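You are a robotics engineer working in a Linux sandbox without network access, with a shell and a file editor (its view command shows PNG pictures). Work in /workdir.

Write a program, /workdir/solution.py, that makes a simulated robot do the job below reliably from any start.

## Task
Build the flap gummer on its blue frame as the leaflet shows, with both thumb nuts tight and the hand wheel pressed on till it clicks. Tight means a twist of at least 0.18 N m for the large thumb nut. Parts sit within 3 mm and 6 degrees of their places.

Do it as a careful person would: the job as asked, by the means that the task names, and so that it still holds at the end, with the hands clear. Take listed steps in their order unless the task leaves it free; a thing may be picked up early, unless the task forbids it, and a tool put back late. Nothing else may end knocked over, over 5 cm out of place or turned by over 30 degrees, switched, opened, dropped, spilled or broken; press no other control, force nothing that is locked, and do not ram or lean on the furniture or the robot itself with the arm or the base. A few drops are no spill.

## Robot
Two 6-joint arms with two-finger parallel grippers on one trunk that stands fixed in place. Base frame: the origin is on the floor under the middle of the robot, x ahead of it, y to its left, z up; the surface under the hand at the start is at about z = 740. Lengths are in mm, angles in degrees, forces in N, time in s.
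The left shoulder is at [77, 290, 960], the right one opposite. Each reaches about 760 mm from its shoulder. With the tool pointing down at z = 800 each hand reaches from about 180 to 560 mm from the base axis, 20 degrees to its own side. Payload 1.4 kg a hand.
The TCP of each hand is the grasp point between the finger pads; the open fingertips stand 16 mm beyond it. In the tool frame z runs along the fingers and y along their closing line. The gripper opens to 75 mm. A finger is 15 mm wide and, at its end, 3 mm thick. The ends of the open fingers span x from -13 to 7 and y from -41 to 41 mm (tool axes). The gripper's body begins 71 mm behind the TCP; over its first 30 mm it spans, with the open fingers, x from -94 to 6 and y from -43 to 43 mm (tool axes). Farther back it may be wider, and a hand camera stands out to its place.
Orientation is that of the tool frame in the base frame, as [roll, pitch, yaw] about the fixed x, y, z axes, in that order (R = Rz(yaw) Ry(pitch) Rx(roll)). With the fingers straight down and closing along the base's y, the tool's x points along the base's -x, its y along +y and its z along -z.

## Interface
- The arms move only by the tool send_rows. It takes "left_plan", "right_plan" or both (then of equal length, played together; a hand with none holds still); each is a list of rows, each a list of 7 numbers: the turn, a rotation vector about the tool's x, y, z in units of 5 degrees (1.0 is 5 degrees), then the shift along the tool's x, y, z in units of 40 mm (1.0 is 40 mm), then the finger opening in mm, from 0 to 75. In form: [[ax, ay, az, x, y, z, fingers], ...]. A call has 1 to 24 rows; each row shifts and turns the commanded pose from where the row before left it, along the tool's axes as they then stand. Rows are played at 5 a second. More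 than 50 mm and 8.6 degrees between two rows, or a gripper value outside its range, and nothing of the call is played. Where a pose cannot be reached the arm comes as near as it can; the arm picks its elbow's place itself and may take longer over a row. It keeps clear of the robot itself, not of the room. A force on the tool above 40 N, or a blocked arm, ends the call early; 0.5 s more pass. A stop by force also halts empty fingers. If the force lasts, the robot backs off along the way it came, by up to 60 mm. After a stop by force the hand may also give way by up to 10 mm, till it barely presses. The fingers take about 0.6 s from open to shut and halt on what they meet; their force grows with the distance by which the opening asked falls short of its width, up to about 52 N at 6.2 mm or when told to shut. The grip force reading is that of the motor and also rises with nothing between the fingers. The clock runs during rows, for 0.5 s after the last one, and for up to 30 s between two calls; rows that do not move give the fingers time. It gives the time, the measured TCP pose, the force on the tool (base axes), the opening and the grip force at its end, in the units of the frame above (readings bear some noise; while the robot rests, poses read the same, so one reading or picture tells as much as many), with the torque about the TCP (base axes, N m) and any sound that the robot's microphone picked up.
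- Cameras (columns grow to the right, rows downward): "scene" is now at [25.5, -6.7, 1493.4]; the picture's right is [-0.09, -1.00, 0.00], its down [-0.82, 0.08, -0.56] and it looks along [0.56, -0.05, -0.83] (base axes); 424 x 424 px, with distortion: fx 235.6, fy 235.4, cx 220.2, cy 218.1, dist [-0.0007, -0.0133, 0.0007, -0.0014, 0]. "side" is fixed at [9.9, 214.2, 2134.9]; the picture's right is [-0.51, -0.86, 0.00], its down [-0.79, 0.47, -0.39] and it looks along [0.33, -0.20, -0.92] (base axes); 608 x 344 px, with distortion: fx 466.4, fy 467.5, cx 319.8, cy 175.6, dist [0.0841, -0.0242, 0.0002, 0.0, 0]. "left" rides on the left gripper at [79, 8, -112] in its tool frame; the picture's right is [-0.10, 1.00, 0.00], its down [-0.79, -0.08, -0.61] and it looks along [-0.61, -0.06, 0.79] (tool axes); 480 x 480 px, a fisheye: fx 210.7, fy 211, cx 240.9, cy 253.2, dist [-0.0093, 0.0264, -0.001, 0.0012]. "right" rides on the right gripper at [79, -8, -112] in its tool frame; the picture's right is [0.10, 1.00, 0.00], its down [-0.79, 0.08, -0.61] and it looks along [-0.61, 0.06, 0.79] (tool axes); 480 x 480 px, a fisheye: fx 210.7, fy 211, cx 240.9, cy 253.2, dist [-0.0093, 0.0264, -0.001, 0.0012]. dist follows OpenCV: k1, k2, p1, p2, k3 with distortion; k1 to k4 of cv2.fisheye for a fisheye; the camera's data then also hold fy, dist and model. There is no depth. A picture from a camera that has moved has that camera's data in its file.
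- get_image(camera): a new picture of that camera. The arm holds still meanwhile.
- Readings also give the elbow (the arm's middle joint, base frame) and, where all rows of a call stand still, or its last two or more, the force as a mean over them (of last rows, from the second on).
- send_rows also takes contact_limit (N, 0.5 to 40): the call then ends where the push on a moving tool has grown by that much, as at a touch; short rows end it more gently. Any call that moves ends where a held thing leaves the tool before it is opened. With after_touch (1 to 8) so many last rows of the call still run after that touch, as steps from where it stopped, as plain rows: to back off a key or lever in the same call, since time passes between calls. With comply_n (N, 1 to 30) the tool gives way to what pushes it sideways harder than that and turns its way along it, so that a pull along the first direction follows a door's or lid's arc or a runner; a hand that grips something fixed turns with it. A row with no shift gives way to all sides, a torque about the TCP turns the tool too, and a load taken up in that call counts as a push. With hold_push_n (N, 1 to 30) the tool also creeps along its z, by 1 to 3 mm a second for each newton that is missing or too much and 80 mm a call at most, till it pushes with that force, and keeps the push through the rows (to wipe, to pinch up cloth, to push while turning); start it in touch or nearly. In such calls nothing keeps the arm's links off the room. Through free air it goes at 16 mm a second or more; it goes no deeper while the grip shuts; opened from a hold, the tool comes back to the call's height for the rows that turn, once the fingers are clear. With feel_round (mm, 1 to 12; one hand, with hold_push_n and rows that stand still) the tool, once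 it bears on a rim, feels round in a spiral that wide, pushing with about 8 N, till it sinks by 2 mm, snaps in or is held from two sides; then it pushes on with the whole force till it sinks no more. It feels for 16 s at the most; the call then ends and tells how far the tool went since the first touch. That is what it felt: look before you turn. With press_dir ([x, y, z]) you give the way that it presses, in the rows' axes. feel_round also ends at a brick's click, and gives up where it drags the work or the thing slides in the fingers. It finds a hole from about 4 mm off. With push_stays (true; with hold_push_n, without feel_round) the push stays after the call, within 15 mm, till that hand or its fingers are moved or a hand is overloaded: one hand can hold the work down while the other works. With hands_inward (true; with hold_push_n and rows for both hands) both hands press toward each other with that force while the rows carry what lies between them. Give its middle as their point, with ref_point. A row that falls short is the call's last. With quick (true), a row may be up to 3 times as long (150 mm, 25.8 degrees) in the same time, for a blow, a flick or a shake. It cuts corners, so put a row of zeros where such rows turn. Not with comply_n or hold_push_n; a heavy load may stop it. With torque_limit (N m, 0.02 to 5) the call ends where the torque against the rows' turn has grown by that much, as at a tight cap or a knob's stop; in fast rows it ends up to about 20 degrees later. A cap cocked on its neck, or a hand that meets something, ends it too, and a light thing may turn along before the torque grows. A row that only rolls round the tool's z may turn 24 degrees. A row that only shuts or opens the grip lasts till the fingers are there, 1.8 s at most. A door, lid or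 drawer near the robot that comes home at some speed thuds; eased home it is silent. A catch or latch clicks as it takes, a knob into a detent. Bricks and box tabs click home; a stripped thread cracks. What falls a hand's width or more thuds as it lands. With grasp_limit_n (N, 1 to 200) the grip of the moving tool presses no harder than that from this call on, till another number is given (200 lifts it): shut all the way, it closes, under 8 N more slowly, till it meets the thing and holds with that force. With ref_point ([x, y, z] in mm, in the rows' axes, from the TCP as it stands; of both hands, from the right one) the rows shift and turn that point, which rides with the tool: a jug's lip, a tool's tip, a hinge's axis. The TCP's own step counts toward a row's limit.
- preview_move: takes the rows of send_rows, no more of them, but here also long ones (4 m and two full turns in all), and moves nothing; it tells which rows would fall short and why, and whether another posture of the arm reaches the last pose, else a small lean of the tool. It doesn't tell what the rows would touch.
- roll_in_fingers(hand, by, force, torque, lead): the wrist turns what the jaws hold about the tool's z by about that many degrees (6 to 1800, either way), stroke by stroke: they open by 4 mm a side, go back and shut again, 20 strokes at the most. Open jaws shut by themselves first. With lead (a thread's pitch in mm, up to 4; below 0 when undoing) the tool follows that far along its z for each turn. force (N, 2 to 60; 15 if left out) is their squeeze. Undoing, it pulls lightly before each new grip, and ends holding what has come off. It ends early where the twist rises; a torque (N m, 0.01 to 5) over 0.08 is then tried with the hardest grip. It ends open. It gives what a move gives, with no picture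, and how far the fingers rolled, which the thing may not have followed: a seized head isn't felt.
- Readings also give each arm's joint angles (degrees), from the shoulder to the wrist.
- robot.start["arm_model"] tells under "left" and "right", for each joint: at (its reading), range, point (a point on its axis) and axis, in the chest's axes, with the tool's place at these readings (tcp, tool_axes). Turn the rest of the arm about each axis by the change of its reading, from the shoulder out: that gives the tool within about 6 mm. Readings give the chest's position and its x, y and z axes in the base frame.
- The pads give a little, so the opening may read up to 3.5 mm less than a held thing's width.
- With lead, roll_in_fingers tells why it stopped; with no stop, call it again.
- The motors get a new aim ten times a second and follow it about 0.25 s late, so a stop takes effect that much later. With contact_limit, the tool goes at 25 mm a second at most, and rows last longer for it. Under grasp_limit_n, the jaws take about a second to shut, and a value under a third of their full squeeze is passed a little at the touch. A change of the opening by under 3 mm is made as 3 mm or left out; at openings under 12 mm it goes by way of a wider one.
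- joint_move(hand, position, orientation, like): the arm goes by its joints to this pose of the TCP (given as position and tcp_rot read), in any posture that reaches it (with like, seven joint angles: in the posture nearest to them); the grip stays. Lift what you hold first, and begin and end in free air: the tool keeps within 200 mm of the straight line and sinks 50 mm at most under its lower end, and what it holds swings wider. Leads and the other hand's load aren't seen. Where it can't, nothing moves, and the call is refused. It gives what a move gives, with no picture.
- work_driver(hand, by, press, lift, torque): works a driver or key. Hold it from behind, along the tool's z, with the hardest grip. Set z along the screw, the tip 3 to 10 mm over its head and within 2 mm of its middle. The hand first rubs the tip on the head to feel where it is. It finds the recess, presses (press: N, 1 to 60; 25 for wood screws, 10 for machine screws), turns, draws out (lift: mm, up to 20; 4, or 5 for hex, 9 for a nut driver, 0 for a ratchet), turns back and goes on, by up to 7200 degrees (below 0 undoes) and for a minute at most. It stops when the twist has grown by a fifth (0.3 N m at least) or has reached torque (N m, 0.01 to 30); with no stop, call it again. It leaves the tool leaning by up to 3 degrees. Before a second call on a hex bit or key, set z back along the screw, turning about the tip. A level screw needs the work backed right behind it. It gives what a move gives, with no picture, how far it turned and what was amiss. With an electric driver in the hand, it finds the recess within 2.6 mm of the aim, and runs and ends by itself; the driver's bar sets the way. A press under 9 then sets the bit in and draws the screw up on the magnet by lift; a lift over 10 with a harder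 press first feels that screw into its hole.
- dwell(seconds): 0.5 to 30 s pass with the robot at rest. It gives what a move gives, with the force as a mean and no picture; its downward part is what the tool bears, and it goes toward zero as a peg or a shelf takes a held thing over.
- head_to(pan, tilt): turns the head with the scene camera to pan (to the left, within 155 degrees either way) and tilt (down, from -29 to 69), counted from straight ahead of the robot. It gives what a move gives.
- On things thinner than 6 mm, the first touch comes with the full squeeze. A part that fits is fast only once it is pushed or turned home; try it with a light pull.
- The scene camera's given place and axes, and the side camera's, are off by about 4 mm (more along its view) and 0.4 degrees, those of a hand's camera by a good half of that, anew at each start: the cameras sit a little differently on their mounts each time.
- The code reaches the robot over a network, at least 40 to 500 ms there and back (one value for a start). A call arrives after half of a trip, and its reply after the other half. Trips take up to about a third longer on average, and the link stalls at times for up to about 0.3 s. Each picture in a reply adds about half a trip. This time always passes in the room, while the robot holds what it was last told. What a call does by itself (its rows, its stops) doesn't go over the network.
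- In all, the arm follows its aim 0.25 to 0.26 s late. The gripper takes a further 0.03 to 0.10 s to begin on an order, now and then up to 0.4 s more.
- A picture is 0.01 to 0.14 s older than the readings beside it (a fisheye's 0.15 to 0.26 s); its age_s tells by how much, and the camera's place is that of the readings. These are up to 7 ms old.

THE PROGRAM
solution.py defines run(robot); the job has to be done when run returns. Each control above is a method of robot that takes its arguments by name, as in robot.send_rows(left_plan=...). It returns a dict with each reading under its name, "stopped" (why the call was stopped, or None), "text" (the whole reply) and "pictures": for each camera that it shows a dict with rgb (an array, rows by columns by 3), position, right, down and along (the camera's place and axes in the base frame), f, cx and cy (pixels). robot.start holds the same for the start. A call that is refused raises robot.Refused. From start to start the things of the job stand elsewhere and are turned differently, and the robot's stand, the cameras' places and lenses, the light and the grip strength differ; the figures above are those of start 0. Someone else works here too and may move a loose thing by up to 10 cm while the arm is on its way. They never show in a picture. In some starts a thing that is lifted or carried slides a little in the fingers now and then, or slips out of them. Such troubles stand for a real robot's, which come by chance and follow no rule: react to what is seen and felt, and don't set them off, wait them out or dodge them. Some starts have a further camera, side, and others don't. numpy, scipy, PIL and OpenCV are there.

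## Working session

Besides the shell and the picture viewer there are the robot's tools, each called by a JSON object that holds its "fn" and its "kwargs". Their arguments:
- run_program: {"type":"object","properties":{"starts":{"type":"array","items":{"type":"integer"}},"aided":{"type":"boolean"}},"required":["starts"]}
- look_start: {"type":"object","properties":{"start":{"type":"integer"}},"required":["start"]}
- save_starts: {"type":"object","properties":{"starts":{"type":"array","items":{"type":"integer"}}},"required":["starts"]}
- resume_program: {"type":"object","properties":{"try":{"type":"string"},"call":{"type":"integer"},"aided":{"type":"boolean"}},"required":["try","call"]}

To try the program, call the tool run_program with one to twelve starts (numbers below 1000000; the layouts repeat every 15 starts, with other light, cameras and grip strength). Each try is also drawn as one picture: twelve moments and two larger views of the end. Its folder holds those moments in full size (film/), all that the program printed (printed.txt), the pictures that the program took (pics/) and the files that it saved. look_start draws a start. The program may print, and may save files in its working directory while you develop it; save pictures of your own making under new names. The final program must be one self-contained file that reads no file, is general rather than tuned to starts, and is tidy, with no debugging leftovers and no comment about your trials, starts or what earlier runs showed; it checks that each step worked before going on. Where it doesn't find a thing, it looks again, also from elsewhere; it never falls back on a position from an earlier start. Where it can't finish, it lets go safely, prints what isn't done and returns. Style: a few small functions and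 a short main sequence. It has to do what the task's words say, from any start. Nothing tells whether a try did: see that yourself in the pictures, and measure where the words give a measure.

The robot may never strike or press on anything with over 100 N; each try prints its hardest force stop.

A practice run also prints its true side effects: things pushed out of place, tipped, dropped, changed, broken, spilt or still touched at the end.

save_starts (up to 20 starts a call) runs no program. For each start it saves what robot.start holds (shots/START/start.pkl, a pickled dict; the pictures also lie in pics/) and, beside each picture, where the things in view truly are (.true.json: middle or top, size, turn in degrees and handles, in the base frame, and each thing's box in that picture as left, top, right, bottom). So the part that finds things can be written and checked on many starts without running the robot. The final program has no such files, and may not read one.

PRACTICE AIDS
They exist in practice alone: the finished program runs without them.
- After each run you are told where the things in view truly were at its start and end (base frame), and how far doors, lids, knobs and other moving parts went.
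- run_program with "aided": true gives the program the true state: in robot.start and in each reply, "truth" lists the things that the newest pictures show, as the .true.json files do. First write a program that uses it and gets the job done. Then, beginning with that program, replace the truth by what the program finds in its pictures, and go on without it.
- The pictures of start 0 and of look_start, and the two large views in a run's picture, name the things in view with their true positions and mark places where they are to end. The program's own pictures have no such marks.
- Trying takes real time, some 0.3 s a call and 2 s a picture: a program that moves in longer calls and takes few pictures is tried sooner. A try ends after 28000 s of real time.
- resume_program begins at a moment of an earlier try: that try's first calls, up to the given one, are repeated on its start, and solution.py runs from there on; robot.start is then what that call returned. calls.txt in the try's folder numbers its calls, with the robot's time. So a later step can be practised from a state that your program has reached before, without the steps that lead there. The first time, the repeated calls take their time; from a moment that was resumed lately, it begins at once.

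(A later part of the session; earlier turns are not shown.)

```bash
cd /workdir; cat src/i_frame.py; cat dev/xrun.py dev/x9.py dev/heldvar.py; cat dev/mk.sh
```

```text
# ---------------------------------------------------------------- bringing the frame within reach

OUTLINE = np.array([(x, y, 0) for x in range(-105, 106, 15) for y in range(-70, 71, 14) if abs(x) == 105 or abs(y) == 70])
# The room that the hand wheel needs, and the friction of the frame on the bench: its force and its lever.
APRON = np.mgrid[105:171:13, -25:56:16, 0:1].reshape(3, -1).T
DRAG, LEVER = 19.0, 107.0
# The frame is towed in straight strokes by one of its pins, which is free to turn between the fingers.
PULLS = [(shift(s * x, y, z), heading) for s in BOTH for x, y, z in ((66, -51.1, 77), (90, 35.4, 123))
         for heading in range(0, 360, 20)]
Tow = collections.namedtuple("Tow", "cost effort path strokes")


def trailing(pin, heading):
    """The frame's poses, in the axes of the first, while a pin is drawn along a straight line."""
    path, step = [np.eye(4)], about("z", heading) @ [20, 0, 0]
    for _ in range(6):
        at = (path[-1] @ pin)[:3, 3]
        lever = (at - path[-1][:3, 3]) * [1, 1, 0]
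        swing = about("z", np.degrees(np.cross(lever, step)[2] / (LEVER ** 2 + lever @ lever)))
        path.append(pose(swing, at + step) @ shift(*-at) @ path[-1])
    return path


def swept(path, margin):
    """The frame's corners along a path, and with a margin at its end."""
    return [*carry(np.array(path), OUTLINE), carry(path[-1], OUTLINE + margin * np.sign(OUTLINE)), carry(path[-1], APRON)]


def in_the_way(work, path):
    chart = work.bench.covered(swept(path, 14), 12)
    return [part for part in work.loose if part.kind not in ("brass roller", "red roller", "table")
            and work.bench.at(chart, part.corners).any()]


def from_shoulders(work, places):
    return (places[..., None, :] - [hand.shoulder for hand in work.hands]) * [1, 1, 0]


def awkwardness(work, sites, room):
    """A rough cost of building at these sites: seats far from the shoulders or near the trunk, the hand wheel's end
    turned away, the rollers' hand too far off, and too little room around."""
    kinds, seats = zip(*STEPS)
    places = carry(sites, np.array(seats)[:, :3, 3])
    rays = from_shoulders(work, places)
    reach, wheel = norm(rays), kinds.index("wheel")
    away = np.einsum("...ij,...j->...i", unit(rays[..., wheel, :, :]), sites[..., :3, 0])
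    side = norm(from_shoulders(work, next(part.place for part in work.loose if part.kind == "brass roller"))).argmin()
    return (np.maximum(reach.min(-1) - 455, 0) @ [.2 if kind == "nut" else .015 for kind in kinds]
            + np.maximum(290 - places[..., 0].min(-1), 0) / 4
            + (40 * np.maximum(away + .1, 0) + np.maximum(reach[..., wheel, :] - 500, 0) / 6).min(-1)
            + np.maximum(reach[..., kinds.index("brass roller"), side] - 540, 0) / 5
            + 20 * np.exp(-work.bench.at(room, carry(sites, OUTLINE)).min(-1) / 10))


def hindrance(work, site):
    """What the seats cost beyond the least with the frame here. The rollers cannot be set down on their way."""
    things, costs = [Thing("frame", site), *[thing for thing in work.things if thing.kind in ("rack", "rest")]], []
    for kind, seat in STEPS:
        goal = seat_station(work, kind, site @ seat, things)
        sources = [start_station(work, part) for part in work.loose if part.kind == kind and "roller" in kind]
        costs.append(route(*sources or [goal], goal)[0] - (22 if kind == "wheel" else 16))
    return np.clip(costs, 0, 200).sum() / 2


def distinct(tows):
    """The cheapest of the tows that end at about the same site, the cheapest first."""
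    cells = {}
    for tow in sorted(tows, key=lambda tow: tow.cost):
        cells.setdefault(tuple((tow.path[-1][:2, [0, 3]] // [.25, 50]).ravel()), tow)
    return list(cells.values())


def tows(work):
    """Ways to tow the frame, from none to several strokes."""
    bench, start = work.bench, levelled("frame", work.frame.pose)
    fixed = [thing.corners for thing in work.things if thing.kind in ("rack", "rest", "table")]
    room, lane, litter = bench.room(fixed), bench.room(fixed, False), bench.covered([part.corners for part in work.loose], 12)
    least = min(15, bench.at(lane, carry(start, OUTLINE)).min())
    pins, paths = np.array([[pin] for pin, _ in PULLS]), np.array([trailing(*pull) for pull in PULLS])
    found = beam = [Tow(awkwardness(work, start, room), 0, [start], [])]
    for _ in range(7):
        longer = []
        for tow in beam:
            ways = tow.path[-1] @ paths
            outlines, grips = carry(ways, OUTLINE), (ways @ pins)[..., :3, 3]
            able = (bench.at(lane, outlines).min(-1) >= least) & (norm(from_shoulders(work, grips)).min(-1) < 640) & (grips[..., 0] > 260)
            efforts = tow.effort + 4 + np.cumsum(np.where(able, .15 + .3 * bench.at(litter, outlines).any(-1), np.inf), 1)
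            costs = efforts + awkwardness(work, ways, room)
            longer += [Tow(costs[i, n], efforts[i, n], [*tow.path, *ways[i, 1:n + 1]], [*tow.strokes, (pins[i, 0], ways[i, :n + 1])])
                       for i, n in np.argwhere(costs < tow.cost + 15) if n in (2, 4, 6)]
        beam = distinct(longer)[:80]
        found = found + beam
    return found[0], distinct(found[1:])


def tow_hold(work, pin, path):
    """The best hand for a stroke, and its tool's pose at the start; or None."""
    places, choices = (path @ pin)[:, :3, 3], []
    for hand, yaw, tilt in itertools.product(work.hands, range(0, 360, 15), range(-40, 51, 10)):
        tools = pose(about("z", yaw) @ about("y", -tilt) @ DOWN, places) @ PAD
        if np.isfinite(cost := strain(hand, tools, 30).max()):
            cost += max(yielding(hand, tool, (DRAG + 2) * unit(places[-1] - places[0])) for tool in tools[[0, -1]])
            choices.append((cost + unlucky(work, tools).max(), hand, tools))
    for cost, hand, tools in sorted(choices, key=lambda choice: choice[0]):
        if np.isfinite(cost) and all(np.isfinite(crowding(hand, tool, 26, [Thing("frame", where), *work.besides(work.frame)], 2))
                                     for tool, where in zip(tools[::2], path[::2])):
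            return hand, tools[0]


def choose_tow(work):
    """The tow after which the frame is best put together."""
    stay, others = tows(work)
    best = stay.cost + hindrance(work, stay.path[0]), stay
    for tow in others[:40]:
        cost = tow.cost + 1.5 * len(in_the_way(work, tow.path))
        if cost < best[0] and (cost := cost + hindrance(work, tow.path[-1])) < best[0] and tow_hold(work, *tow.strokes[0]):
            best = cost, tow
    return best[1]


def take_pin(work, hand, hold):
    """Shuts the fingers on a pin; hold is the tool's pose in the frame's axes."""
    hand.opening = 26
    travel(work, hand, shift(z=60) @ work.frame.pose @ hold)
    see_frame(work, hand.look(), 15)
    hand.move(shift(z=30) @ work.frame.pose @ hold, .5)
    see_frame(work, hand.look())
    goal = work.frame.pose @ hold
    lower(hand, goal)
    hand.settle(goal, goal[:3, 3], np.array([3, 3, 3, 1.2, 1.2, 1.5]), tries=3)
    hand.grip(0)


def drag(work, hand, pin, path):
    """Tows the frame by the gripped pin, leading the soft joints by what the friction takes."""
    start, learned = hand.pose, np.zeros(6)
    for before, after in [*zip(path, path[1:]), path[-2:], path[-2:]]:
        if not hand.gripping:
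            raise Trouble("the pin is not between the fingers")
        step = np.r_[(after - before)[:3, 3], LEVER * np.radians(difference(before, after)[2])]
        goal = shift(*((after - path[0]) @ pin)[:3, 3]) @ start
        joints = hand.nearest(goal)
        hand.lead = learned + hand.give(joints, goal[:3, 3], DRAG * unit(step)[:3])
        hand.glide([joints], .3, False)
        learned = np.clip(learned + .4 * (joints - hand.joints), -8, 8)
        work.frame.put(shift(*(hand.pose - goal)[:2, 3]) @ after)


def pull(work, pin, path):
    """Tows the frame by one stroke and looks where it has got to."""
    hand, tool = tow_hold(work, pin, path) or (None, None)
    if hand:
        try:
            take_pin(work, hand, inv(path[0]) @ tool)
            drag(work, hand, pin, levelled("frame", work.frame.pose) @ inv(path[0]) @ path)
        except Trouble:
            work.mishaps.append(hand.pose)
        release(hand, 70 * UP)
        see_frame(work, hand.look(), 20)


def bring_frame(work):
    """Clears a way and tows the frame to where the hands can work on it."""
    for _ in range(12):
        tow = choose_tow(work)
        work.reserved = swept(tow.path, 25)
        if not tow.strokes:
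            break
        for part in sorted(in_the_way(work, tow.path), key=lambda part: norm(part.place)):
            with contextlib.suppress(Trouble):
                if part in work.things:
                    set_aside(work, part, tow.path[-1])
        try:
            pull(work, *tow.strokes[0])
        except Trouble:
            take_stock(work, "brass roller")
    work.reserved = swept([work.frame.pose], 25)


# ======== development wrapper: logging, checkpoints, resume
import pickle,os,time,glob,sys,traceback
np.set_printoptions(precision=1,suppress=True,linewidth=200)
START=int(os.getcwd().split('start')[-1].split('_')[0])
class Proxy:
    def __init__(s,robot): s.r,s.start,s.Refused,s.n,s.t=robot,robot.start,robot.Refused,0,robot.start['time']
    def __getattr__(s,name):
        def call(**k):
            if s.t>HARD: raise SystemError('time limit')
            try: r=getattr(s.r,name)(**k)
            except s.Refused as e: log('   REFUSED',name,e);s.n+=1;raise
            s.n+=1;s.t=r.get('time',s.t)
            extra=[l for l in r['text'].split('\n') if not l.startswith(('time','left_','right_','chest','head','right joints','left joints','left camera','right camera','stops so far')) and name!='get_image']
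            if extra: log('   !',name,' | '.join(extra)[:400])
            if r.get('truth') and name=='get_image': s.truth=r['truth']
            dump(('call',s.n,name,{a:b for a,b in k.items()},{a:b for a,b in r.items() if a not in('pictures','truth','text')}))
            return r
        return call
LOG=open('log.txt','w');DUMP=open('dump.pkl','wb');PX=None;GO_ON=False;HARD=3300
def log(*a): _print(f'[{PX.n:4d} {PX.t:6.1f}]',*a,file=LOG,flush=True)
_print=print
def print(*a): log('PRINT',*a)
def dump(x): pickle.dump(x,DUMP);DUMP.flush()
def logged(name,show=lambda r,*a,**k:''):
    f=globals()[name]
    def g(*a,**k):
        t0=time.process_time()
        try: r=f(*a,**k)
        except Trouble as e: log(name,'TROUBLE',e);raise
        t0=time.process_time()-t0
        log(name,show(r,*a,**k),f'cpu{t0:.0f}' if t0>5 else '');return r
    globals()[name]=g
NM={'gummer frame':'frame','bearing block':'block','brass gumming roller':'brass roller','red pressure roller':'red roller','paste trough':'trough','wiper bar':'wiper','feed table':'table','guide fence':'fence','cap plate':'cap','rubber buffer':'buffer','large thumb nut':'nut','hand wheel':'wheel'}
def true_rel(kind,where):
    T=getattr(PX,'truth',None)
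    if not isinstance(T,list): return ''
    F=[t for t in T if NM.get(t['name'])=='frame'];c=[t for t in T if NM.get(t['name'])==kind and norm(t['centre']-where[:3,3])<50]
    if not F or not c: return ''
    t=min(c,key=lambda t:norm(t['centre']-where[:3,3]));p=carry(inv(on_bench(*F[0]['centre'][:2],F[0]['yaw'])@shift(0,-.85)),t['centre'])[0]
    return f"TRUE {p[:2]} foot {t['foot_top_z'][0]-740:.0f} tilt {t['tilt']}"
_track=track
def track(work,view,thing,spread,reach=0,guess=None):
    before=thing.pose;f=_track(work,view,thing,spread,reach,guess);h=view.hand
    rel=inv(work.frame.pose)@f.pose
    log('   fit',thing.kind,'%.2f'%f.share,'moved',difference(before,f.pose),('in frame',np.r_[rotvec(alike(thing.kind,rel,np.eye(4))),rel[:3,3]]) if thing.on else 'z %.1f'%(f.pose[2,3]-740),true_rel(thing.kind,f.pose) if thing.on else '')
    dump(('fit',PX.n,h.name,view.joints,h.gap,h.offsets,h.mount,thing.kind,before,f.pose,f.share,np.array(spread),[(t.kind,t.pose) for t in work.besides(thing)]));return f
_look=Hand.look
def look(h):
    v=_look(h);dump(('look',PX.n,h.name,v.joints,h.gap,h.offsets,h.mount));return v
Hand.look=look
_settle=Hand.settle
def settle(h,goal,place,spread,dip=False,tries=6):
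    n=PX.n;_settle(h,goal,place,spread,dip,tries);here=carry(h.pose@inv(goal),place)[0];e=np.r_[rotvec(goal@inv(h.pose)),place-here]
    if dip: J=h.slopes(h.joints,here)[1];e=e-J*e[5]/J[5]
    log('   settle',PX.n-n,'calls, left',e)
Hand.settle=settle
_dip=Hand.dip
def dip(h,place,depth):
    z=h.pose[2,3];_dip(h,place,depth);log('   dip %.1f went %.1f'%(depth,z-h.pose[2,3]),'F',h.reply[h.name+'_force'])
Hand.dip=dip
_grip=Hand.grip
def grip(h,o,s=FIRM): _grip(h,o,s);log('   grip %.0f/%.0f'%(o,s),'->',h.gap,h.reply[h.name+'_grip_force'],'z %.1f'%(h.pose[2,3]-740),'F',h.reply[h.name+'_force'])
Hand.grip=grip
_glide=Hand.glide
def glide(h,path,*a):
    _glide(h,path,*a)
    if h.lead.any(): log('   push lead',h.lead,'short',path[-1]-h.joints,'off',difference(h.tool_at(path[-1]),h.pose),'gap',h.gap,'F',h.reply[h.name+'_force'],h.reply[h.name+'_wrist_torque']) if not(h.held and h.held.kind=='wheel') else log('   rub',W.in_frame(h.held),'F',h.reply[h.name+'_force']@W.frame.pose[:3,:3])
Hand.glide=glide
def yawof(p): return np.r_[p[:2,3],np.degrees(np.arctan2(p[1,0],p[0,0]))].round()
def showleg(l): return f"{l.hand.name[0]} w{l.grasp.width} t{np.degrees(np.arccos(-l.grasp.tool[2,2])):.0f} c{l.grasp.cost:.0f} {l.source[:2,3].round()}>{l.target[:2,3].round()} q{l.hand.joints_for(l.target@l.grasp.tool).round()}"
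logged('plan',lambda r,w,p,*a:f'{p.kind} {r[0]:.1f} '+' || '.join(map(showleg,r[1])))
logged('lower',lambda r,h,g,*a:f'off {difference(g,h.pose)}')
logged('choose_tow',lambda r,w:f'{yawof(r.path[0])} > {yawof(r.path[-1])} n {len(r.strokes)} cost {r.cost:.0f} way {[p.kind for p in in_the_way(w,r.path)]}')
_pull=pull
def pull(w,pin,path):
    h,t=tow_hold(w,pin,path) or (None,None)
    if h: log('PULL',h.name,'pin',pin[:3,3],'by',((path[-1]-path[0])@pin)[:2,3],'z',t[:3,2]*57,'y',t[:3,1]*57,'q',h.joints_for(t))
    _pull(w,pin,path);log('PULLED',yawof(path[0]),'want',yawof(path[-1]),'got',yawof(w.frame.pose),'pin off',((w.frame.pose-path[-1])@pin)[:2,3])
_along=along_sight
def along_sight(part,eye,rise): log('   along sight %.1f'%rise);_along(part,eye,rise)
_twist=twist
def twist(h,tools):
    r=_twist(h,tools);log('   twist %.2f'%r,'arc',5*len(tools)-5,'short',h.joints_for(tools[-1])-h.joints,'T',[round(x,2) for x in h.reply[h.name+'_wrist_torque']],'gap',h.gap,h.reply[h.name+'_grip_force']);return r
logged('identify',lambda r,t,k,p,*a:f'{k} {p[:2].round()} {r[0]:.2f}')
def things_(r,w,*a):
    dump(('world',PX.n,[(t.kind,t.pose,t.on is w.frame) for t in w.things],w.bench.__dict__,[(h.offsets,h.mount) for h in w.hands]))
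    return f'{len(w.things)} missing {[k for k in KINDS if missing(w.things,k)]} offsets {w.hands[0].offsets} {w.hands[1].offsets}'
logged('survey',things_);logged('search',things_)
for n_ in('set_down','mount','enter','drag','take_pin','recover','press_on','screw_on','draw_nearer','feel_height'): logged(n_)
for n_ in('see_mounted','pick','sink','thread','tighten','push_home'): logged(n_,lambda r,*a:r)
def checkpoint(work,tag):
    r=[h.robot for h in work.hands]
    state=dict(hands=[{k:v for k,v in h.__dict__.items() if k not in('held','reply','robot')} for h in work.hands],tag=tag,n=PX.n,bench=work.bench and work.bench.__dict__,
               things=[(t.kind,t.local,None if t.on is None else 'frame' if t.on is work.frame else t.on.name) for t in work.things],
               more={k:v for k,v in work.__dict__.items() if k not in('hands','things','frame','bench')})
    import gzip;pickle.dump(state,gzip.open(f'/workdir/data/ck/{START}_{PX.t:.1f}.pkl','wb',1));log('CHECKPOINT',tag)
def restore(robot):
    import gzip;st=pickle.load(gzip.open(max((f for f in glob.glob(f'/workdir/data/ck/{START}_*.pkl') if -.1<PX.t-float(f.split('_')[-1][:-4])<.9),key=os.path.getmtime),'rb'))
    w=Work.__new__(Work);w.hands=[];w.things=[];w.mishaps=[];w.lost=[];w.tours=1;w.__dict__.update(st['more']);PX.n=st['n'];w.bench=Bench.__new__(Bench);w.bench.__dict__=st['bench']
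    for d in st['hands']:
        h=Hand.__new__(Hand);h.__dict__.update(d);h.robot=robot;h.held=None;h.reply=robot.start;w.hands.append(h)
    for k,local,on in st['things']:
        t=Thing(k,local);w.things.append(t);w.frame=w.things[0]
        if on: t.on=w.frame if on=='frame' else w.hands[on=='right']
        if on and on!='frame': t.on.held=t
    return w,st['tag']
def begin(robot):
    global PX
    PX=Proxy(robot)
    if PX.t>0: return restore(PX)
    return Work(PX),None
def stages(robot,steps,limit=1e9):
    """steps: list of 'survey','frame' or indices of STEPS"""
    global W
    work,tag=begin(robot);W=work;todo=steps[steps.index(tag):] if tag is not None else steps
    try:
        for step in todo:
            if PX.t>limit: break
            if step!='survey': checkpoint(work,step)
            if step=='survey': take_stock(work,'brass roller')
            elif step=='frame': bring_frame(work)
            elif callable(globals().get(step)): globals()[step](work)
            else:
                try: deliver(work,*STEPS[step])
                except (Trouble,Unfinished) as e:
                    if not GO_ON: raise
                    log('GAVE UP',step,e);_print('GAVE UP',step,e)
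        else: checkpoint(work,'end');log('ALL DONE')
    except Exception as e: log('END',traceback.format_exc()[-600:] if not isinstance(e,(Trouble,Unfinished)) else e);_print('END',repr(e)[:200])
    return work
def run(robot):
    global GO_ON,TRIES,HARD
    GO_ON,TRIES,HARD=True,7,2500
    work=stages(robot,['survey','frame',*range(18)])
    HARD=1e9
    for hand in sorted(work.hands,key=lambda hand:hand.pose[2,3]): withdraw(work,hand)
from S import *
def old(work, view):
    hand, part = view.hand, view.hand.held
    closing, start, fits = np.abs(part.local[1, :3]), part.local, []
    free = np.where([part.kind == "wheel", False, part.kind in SMALL], .04, 1)
    for tilt, along, down in ((0, 0, 0), (0, -5, 0), (0, 5, 0), (0, 0, 5), (0, 0, -5), (-12, 0, 0), (12, 0, 0)):
        slid = free * (along * np.cross(closing, UP) - down * UP)
        part.local = inv(PAD) @ pose(about("y", free.min() * tilt)) @ PAD @ start @ shift(*slid)
        fits.append(track(work, view, part, np.r_[.7 + 3 * free.min() * closing, free * (3 - 2.6 * closing)]))
        if fits[0].share > .44:
            break
    fit = max(fits, key=lambda fit: fit.share * (1.5 if fit is fits[0] else 1))
    part.put(fit.pose, hand)
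    if fit.share < .25:
        part.local = start
        raise Trouble(f"the {part.kind} is not in the fingers as it was")
    return fit.share
def none(work,view): return .5
def anch(st=3,sz=3,sx=3,s0=.7,gain=1.5):
  def f(work, view):
    hand, part = view.hand, view.hand.held
    closing, start, fits = np.abs(part.local[1, :3]), part.local, []
    free = np.where([part.kind == "wheel", False, part.kind in SMALL], .04, 1)
    for tilt, along, down in ((0, 0, 0), (0, -5, 0), (0, 5, 0), (0, 0, 5), (0, 0, -5), (-12, 0, 0), (12, 0, 0)):
        slid = free * (along * np.cross(closing, UP) - down * UP)
        part.local = inv(PAD) @ pose(about("y", free.min() * tilt)) @ PAD @ start @ shift(*slid)
        fits.append(track(work, view, part, np.r_[s0 + st * free.min() * closing, free * np.where(closing>.7,.4,[sx,sx,sz])],0,None if fits else hand.pose@part.taken))
        if fits[0].share > .44:
            break
    fit = max(fits, key=lambda fit: fit.share * (gain if fit is fits[0] else 1))
    part.put(fit.pose, hand)
    if fit.share < .25:
        part.local = start
        raise Trouble(f"the {part.kind} is not in the fingers as it was")
    if fit is not fits[0]: part.taken=part.local
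    return fit.share
  return f
def both(work,view):
    hand, part = view.hand, view.hand.held
    closing, start, fits = np.abs(part.local[1, :3]), part.local, []
    out=[]
    for tilt in (0,-5,5,-10,10,-16,16,-23,23):
        part.local = inv(PAD) @ pose(about("y", tilt)) @ PAD @ part.taken
        fits.append(track(work, view, part, np.r_[.7 - .5 * closing, np.where(closing>.7,.4,[3,3,.3])]))
    print('     ',np.array([f.share for f in fits])[[7,5,3,1,0,2,4,6,8]].round(2).tolist())
    part.put(fits[0].pose, hand);return fits[0].share
def disc(st=.2,sz=3,gain=1.25,enough=.62,alts=((0, -5, 0), (0, 5, 0), (0, 0, 5), (0, 0, -5)),tilts=(-5,5,-10,10,-16,16)):
  def f(work, view):
    hand, part = view.hand, view.hand.held
    closing, start, fits = np.abs(part.local[1, :3]), part.local, []
    for tilt, along, down in ((0, 0, 0), *alts, *[(t,0,0) for t in tilts]):
        slid = along * np.cross(closing, UP) - down * UP
        part.local = inv(PAD) @ pose(about("y", tilt)) @ PAD @ start @ shift(*slid)
        guess=hand.pose@inv(PAD) @ pose(about("y", tilt)) @ PAD @ part.taken @ shift(*slid)
        fits.append(track(work, view, part, np.r_[np.where(closing>.7,st,.7), np.where(closing>.7,.4,[3,3,sz])],0,guess));fits[-1].guess=guess
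        if fits[0].share > enough:
            break
    fit = max(fits, key=lambda fit: fit.share * (gain if fit is fits[0] else 1))
    part.put(fit.pose, hand)
    if fit.share < .25:
        part.local = start
        raise Trouble(f"the {part.kind} is not in the fingers as it was")
    if fit is not fits[0]: part.taken=part.local
    return fit.share
  return f
import S
def small(sx=3,gain=1.5,enough=.44,alts=(-5,5),hole=None):
  if hole: S.SHAPES['buffer']=Shape(peg(0, 0, (0, 9.3), 9, "black"), *([peg(0,0,(9,9.4),3.3,hole)] if hole!='no' else []))
  def f(work, view):
    hand, part = view.hand, view.hand.held
    closing, start, fits = np.abs(part.local[1, :3]), part.local, []
    for along in (0,*alts):
        slid = along * np.cross(closing, UP)
        part.local = start @ shift(*slid)
        guess=hand.pose@ part.taken @ shift(*slid)
        fits.append(track(work, view, part, np.r_[.7,.7,.7, np.where(closing>.7,.4,[sx,sx,.12])],0,guess))
        if fits[0].share > enough:
            break
    fit = max(fits, key=lambda fit: fit.share * (gain if fit is fits[0] else 1))
    part.put(fit.pose, hand)
    if fit.share < .25:
        part.local = start
        raise Trouble(f"the {part.kind} is not in the fingers as it was")
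    if fit is not fits[0]: part.taken=part.local
    return fit.share
  return f
def uni(st=1.2,sz=1.5,gain=1.3,enough=.6,sx=3,down=(5,)):
  def f(work, view):
    hand, part = view.hand, view.hand.held
    closing, start, fits = np.abs(part.local[1, :3]), part.local, []
    for tilt, along, dn in ((0, 0, 0), (0,-5,0),(0,5,0),*[(0,0,d) for d in down], *[(t,0,0) for t in (-6,6,-12,12,-19,19)]):
        slid = along * np.cross(closing, UP) - dn * UP
        part.local = inv(PAD) @ pose(about("y", tilt)) @ PAD @ start @ shift(*slid)
        fits.append(track(work, view, part, np.r_[np.where(closing>.7,.2 if part.kind=='wiper' else st,.7), np.where(closing>.7,.4,[sx,sx,sz])],0,None if fits else hand.pose@part.taken))
        if fits[0].share > enough:
            break
    fit = max(fits, key=lambda fit: fit.share * (gain if fit is fits[0] else 1))
    part.put(fit.pose, hand)
    if fit.share < .25:
        part.local = start
        raise Trouble(f"the {part.kind} is not in the fingers as it was")
    if fit is not fits[0]: part.taken=part.local
    return fit.share
  return f
def u2(st=1.2,sz=1.5,gain=1.3,ga=1.05,enough=.6,sx=3):
  def f(work, view):
    hand, part = view.hand, view.hand.held
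    closing, start, fits = np.abs(part.local[1, :3]), part.local, []
    for tilt, along, dn in ((0, 0, 0), (0,-5,0),(0,5,0),(0,0,5), *[(t,0,0) for t in (-6,6,-12,12,-19,19)]):
        slid = along * np.cross(closing, UP) - dn * UP
        part.local = inv(PAD) @ pose(about("y", tilt)) @ PAD @ part.taken @ shift(*slid)
        fits.append(track(work, view, part, np.r_[np.where(closing>.7,.2 if part.kind=='wiper' else st,.7), np.where(closing>.7,.4,[sx,sx,sz])]))
        fits[-1].w=1/gain if tilt or dn else 1/ga if along else 1
        if fits[0].share > enough:
            break
    fit = max(fits, key=lambda fit: fit.share * fit.w)
    part.put(fit.pose, hand)
    if fit.share < .25:
        part.local = start
        raise Trouble(f"the {part.kind} is not in the fingers as it was")
    if fit is not fits[0]: part.taken=part.local
    return fit.share
  return f
#!/bin/bash
# usage: dev/mk.sh [extra files]  -> solution.py = src/*.py + extra
cd /workdir; cat src/[a-y]_*.py "$@" > solution.py; cat src/[a-y]_*.py > dev/S.py; python3 -m py_compile solution.py
```

```bash
cd /workdir; grep -h REFUSED -r tries 2>/dev/null | head -3; ls; ls runs 2>/dev/null | tail -3; cat dev/ov.sh dev/lg.sh dev/nl.sh; cat dev/ed.py; cat dev/heldtest.py
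```

```text
__pycache__
data
dev
pics
py
runs
shots
solution.py
src
src_019
src_020
src_021
src_023
start0
v
023_start57
023_start58
023_start64
#!/bin/bash
# overview of a run's log: ov.sh run [pattern]
N=9999 W=${W:-150} dev/lg.sh $1 | grep -E "${2:-CHECK|PRINT|GAVE|END|PULLED|choose_tow|survey|search|REFUSED|heard|seated False|DONE}" | head -${N:-60}
#!/bin/bash
# compact log view: lg.sh run from to
awk -v a=${2:-0} -v b=${3:-99999} '{n=substr($0,2,4)+0} n>=a&&n<=b' /workdir/runs/$1/log.txt | grep -v -E "identify|! [a-z_]+ stops so far: [^|]*$" | sed -E "s/\('in frame', array\(/@/; s/\)\)//; s/, +/ /g; s/ +/ /g; s/\[ /[/g; s/ \]/]/g; s/-0\. /0 /g; s/\. / /g; s/\.\]/]/g; s/^\[([0-9]+) [0-9.]+\]/\1/" | cut -c1-${W:-170} | head -${N:-70}
#!/bin/bash
# nut log: nl.sh run from to
N=9999 W=${W:-130} dev/lg.sh $1 $2 $3 | grep -E "plan|PRINT|twist|see_mounted|dip |enter|tighten|TROUBLE|GAVE|along|CHECK" | sed -E 's/twist ([-0-9.]+) arc ([0-9]+) short.*/T\1\/\2/; s/see_mounted \[[^ ]+ [^ ]+ [^ ]+ [^ ]+ [^ ]+ ([^ ]+)\]/h\1/; s/dip ([-0-9.]+) went ([-0-9.]+).*/d\1>\2/; s/along sight /as/; s/^[0-9]+ (T[-0-9]|h[-0-9]|as|tighten)/\1/; s/tighten False/F/; s/tighten True/TIGHT/' | awk '/plan|PRINT|CHECK|GAVE/{printf "\n%s\n",$0;next}{printf "%s ",$0}' | grep -v "^$" | sed -E 's/ +/ /g'
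def sub(p,*pairs):
    p=p if '/' in p else 'src/'+p
    s=open('/workdir/'+p).read()
    for a,b in zip(pairs[::2],pairs[1::2]):
        assert s.count(a)==1,(p,a,s.count(a))
        s=s.replace(a,b)
    open('/workdir/'+p,'w').write(s)
# heldtest.py RUN kinds variant... : replays see_held variants against the truth
from show import *
import sys,importlib,collections,S
import heldvar
np.set_printoptions(precision=1,suppress=True,linewidth=200)
class Wk:
    def __init__(s,o): s.o=o
    def besides(s,*t): return s.o
DATA=pickle.load(open(f'/workdir/data/held_{sys.argv[1]}.pkl','rb'));kinds=sys.argv[2].split(',');V=int(os.environ.get('V',0))
for var in sys.argv[3:]:
    fn=eval('heldvar.'+var);R=collections.defaultdict(list);t0=time.time()
    for run,n0,seq in DATA:
        if seq[0][0]!='look' or seq[0][3][0][7] not in kinds: continue
        part=None;rows=[]
        for e in seq:
            if e[0]=='rise' and part is not None and not os.environ.get('NORISE'):
                old=part.local;S.along_sight(part,part.on.eye,e[1]);part.taken=part.taken@inv(old)@part.local
            if e[0]!='look': continue
            _,n,(l,p),fits,frame,true=e;v=mkview(l,p);h=v.hand;d=fits[0]
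            if part is None: part=Thing(d[7],d[8]);part.put(d[8],h);part.taken=part.local
            part.on=h;h.held=part
            try: share=fn(Wk([Thing(*t) for t in d[12]]),v)
            except Trouble: share=0
            if frame is None or true is None: continue
            rel=inv(frame)@part.pose;c=carry(rel,part.shape.middle*[part.kind=='x',part.kind=='x',1])[0];foot=carry(rel,part.shape.corners)[:,2].min()+1.3
            tilt=np.degrees(np.arccos(min(1,abs(rel[2,2])))) if 'roller' not in part.kind else abs(np.degrees(np.arcsin(rel[2,0])))
            sight=unit((inv(frame)@shift(*part.place)-inv(frame)@v.pose)[:2,3]);exy=c[:2]-true[:2]
            if part.kind=='wiper': exy=exy-rel[:2,1]*8.1
            err=np.r_[exy@sight,exy@[sight[1],-sight[0]],foot-true[2],tilt-(true[3] if 'roller' not in part.kind else abs(90-true[3]))];R[part.kind].append(np.r_[err,share]);rows.append(f'{n}:{err}{share:.2f}')
        if V: print(run[9:],part.kind,' '.join(rows))
    for k,r in R.items():
        r=np.array(r);print(var,k,len(r),'mean',r.mean(0)[:4],'rms',np.sqrt((r[:,:4]**2).mean(0)),'p90',np.percentile(np.abs(r[:,:4]),90,0),'xy>1.5: %.0f%% >2.5: %.0f%%'%(100*(norm(r[:,:2])>1.5).mean(),100*(norm(r[:,:2])>2.5).mean()),'share %.2f fail %d'%(np.median(r[:,4]),(r[:,4]==0).sum()),'%.0fs'%(time.time()-t0))
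```

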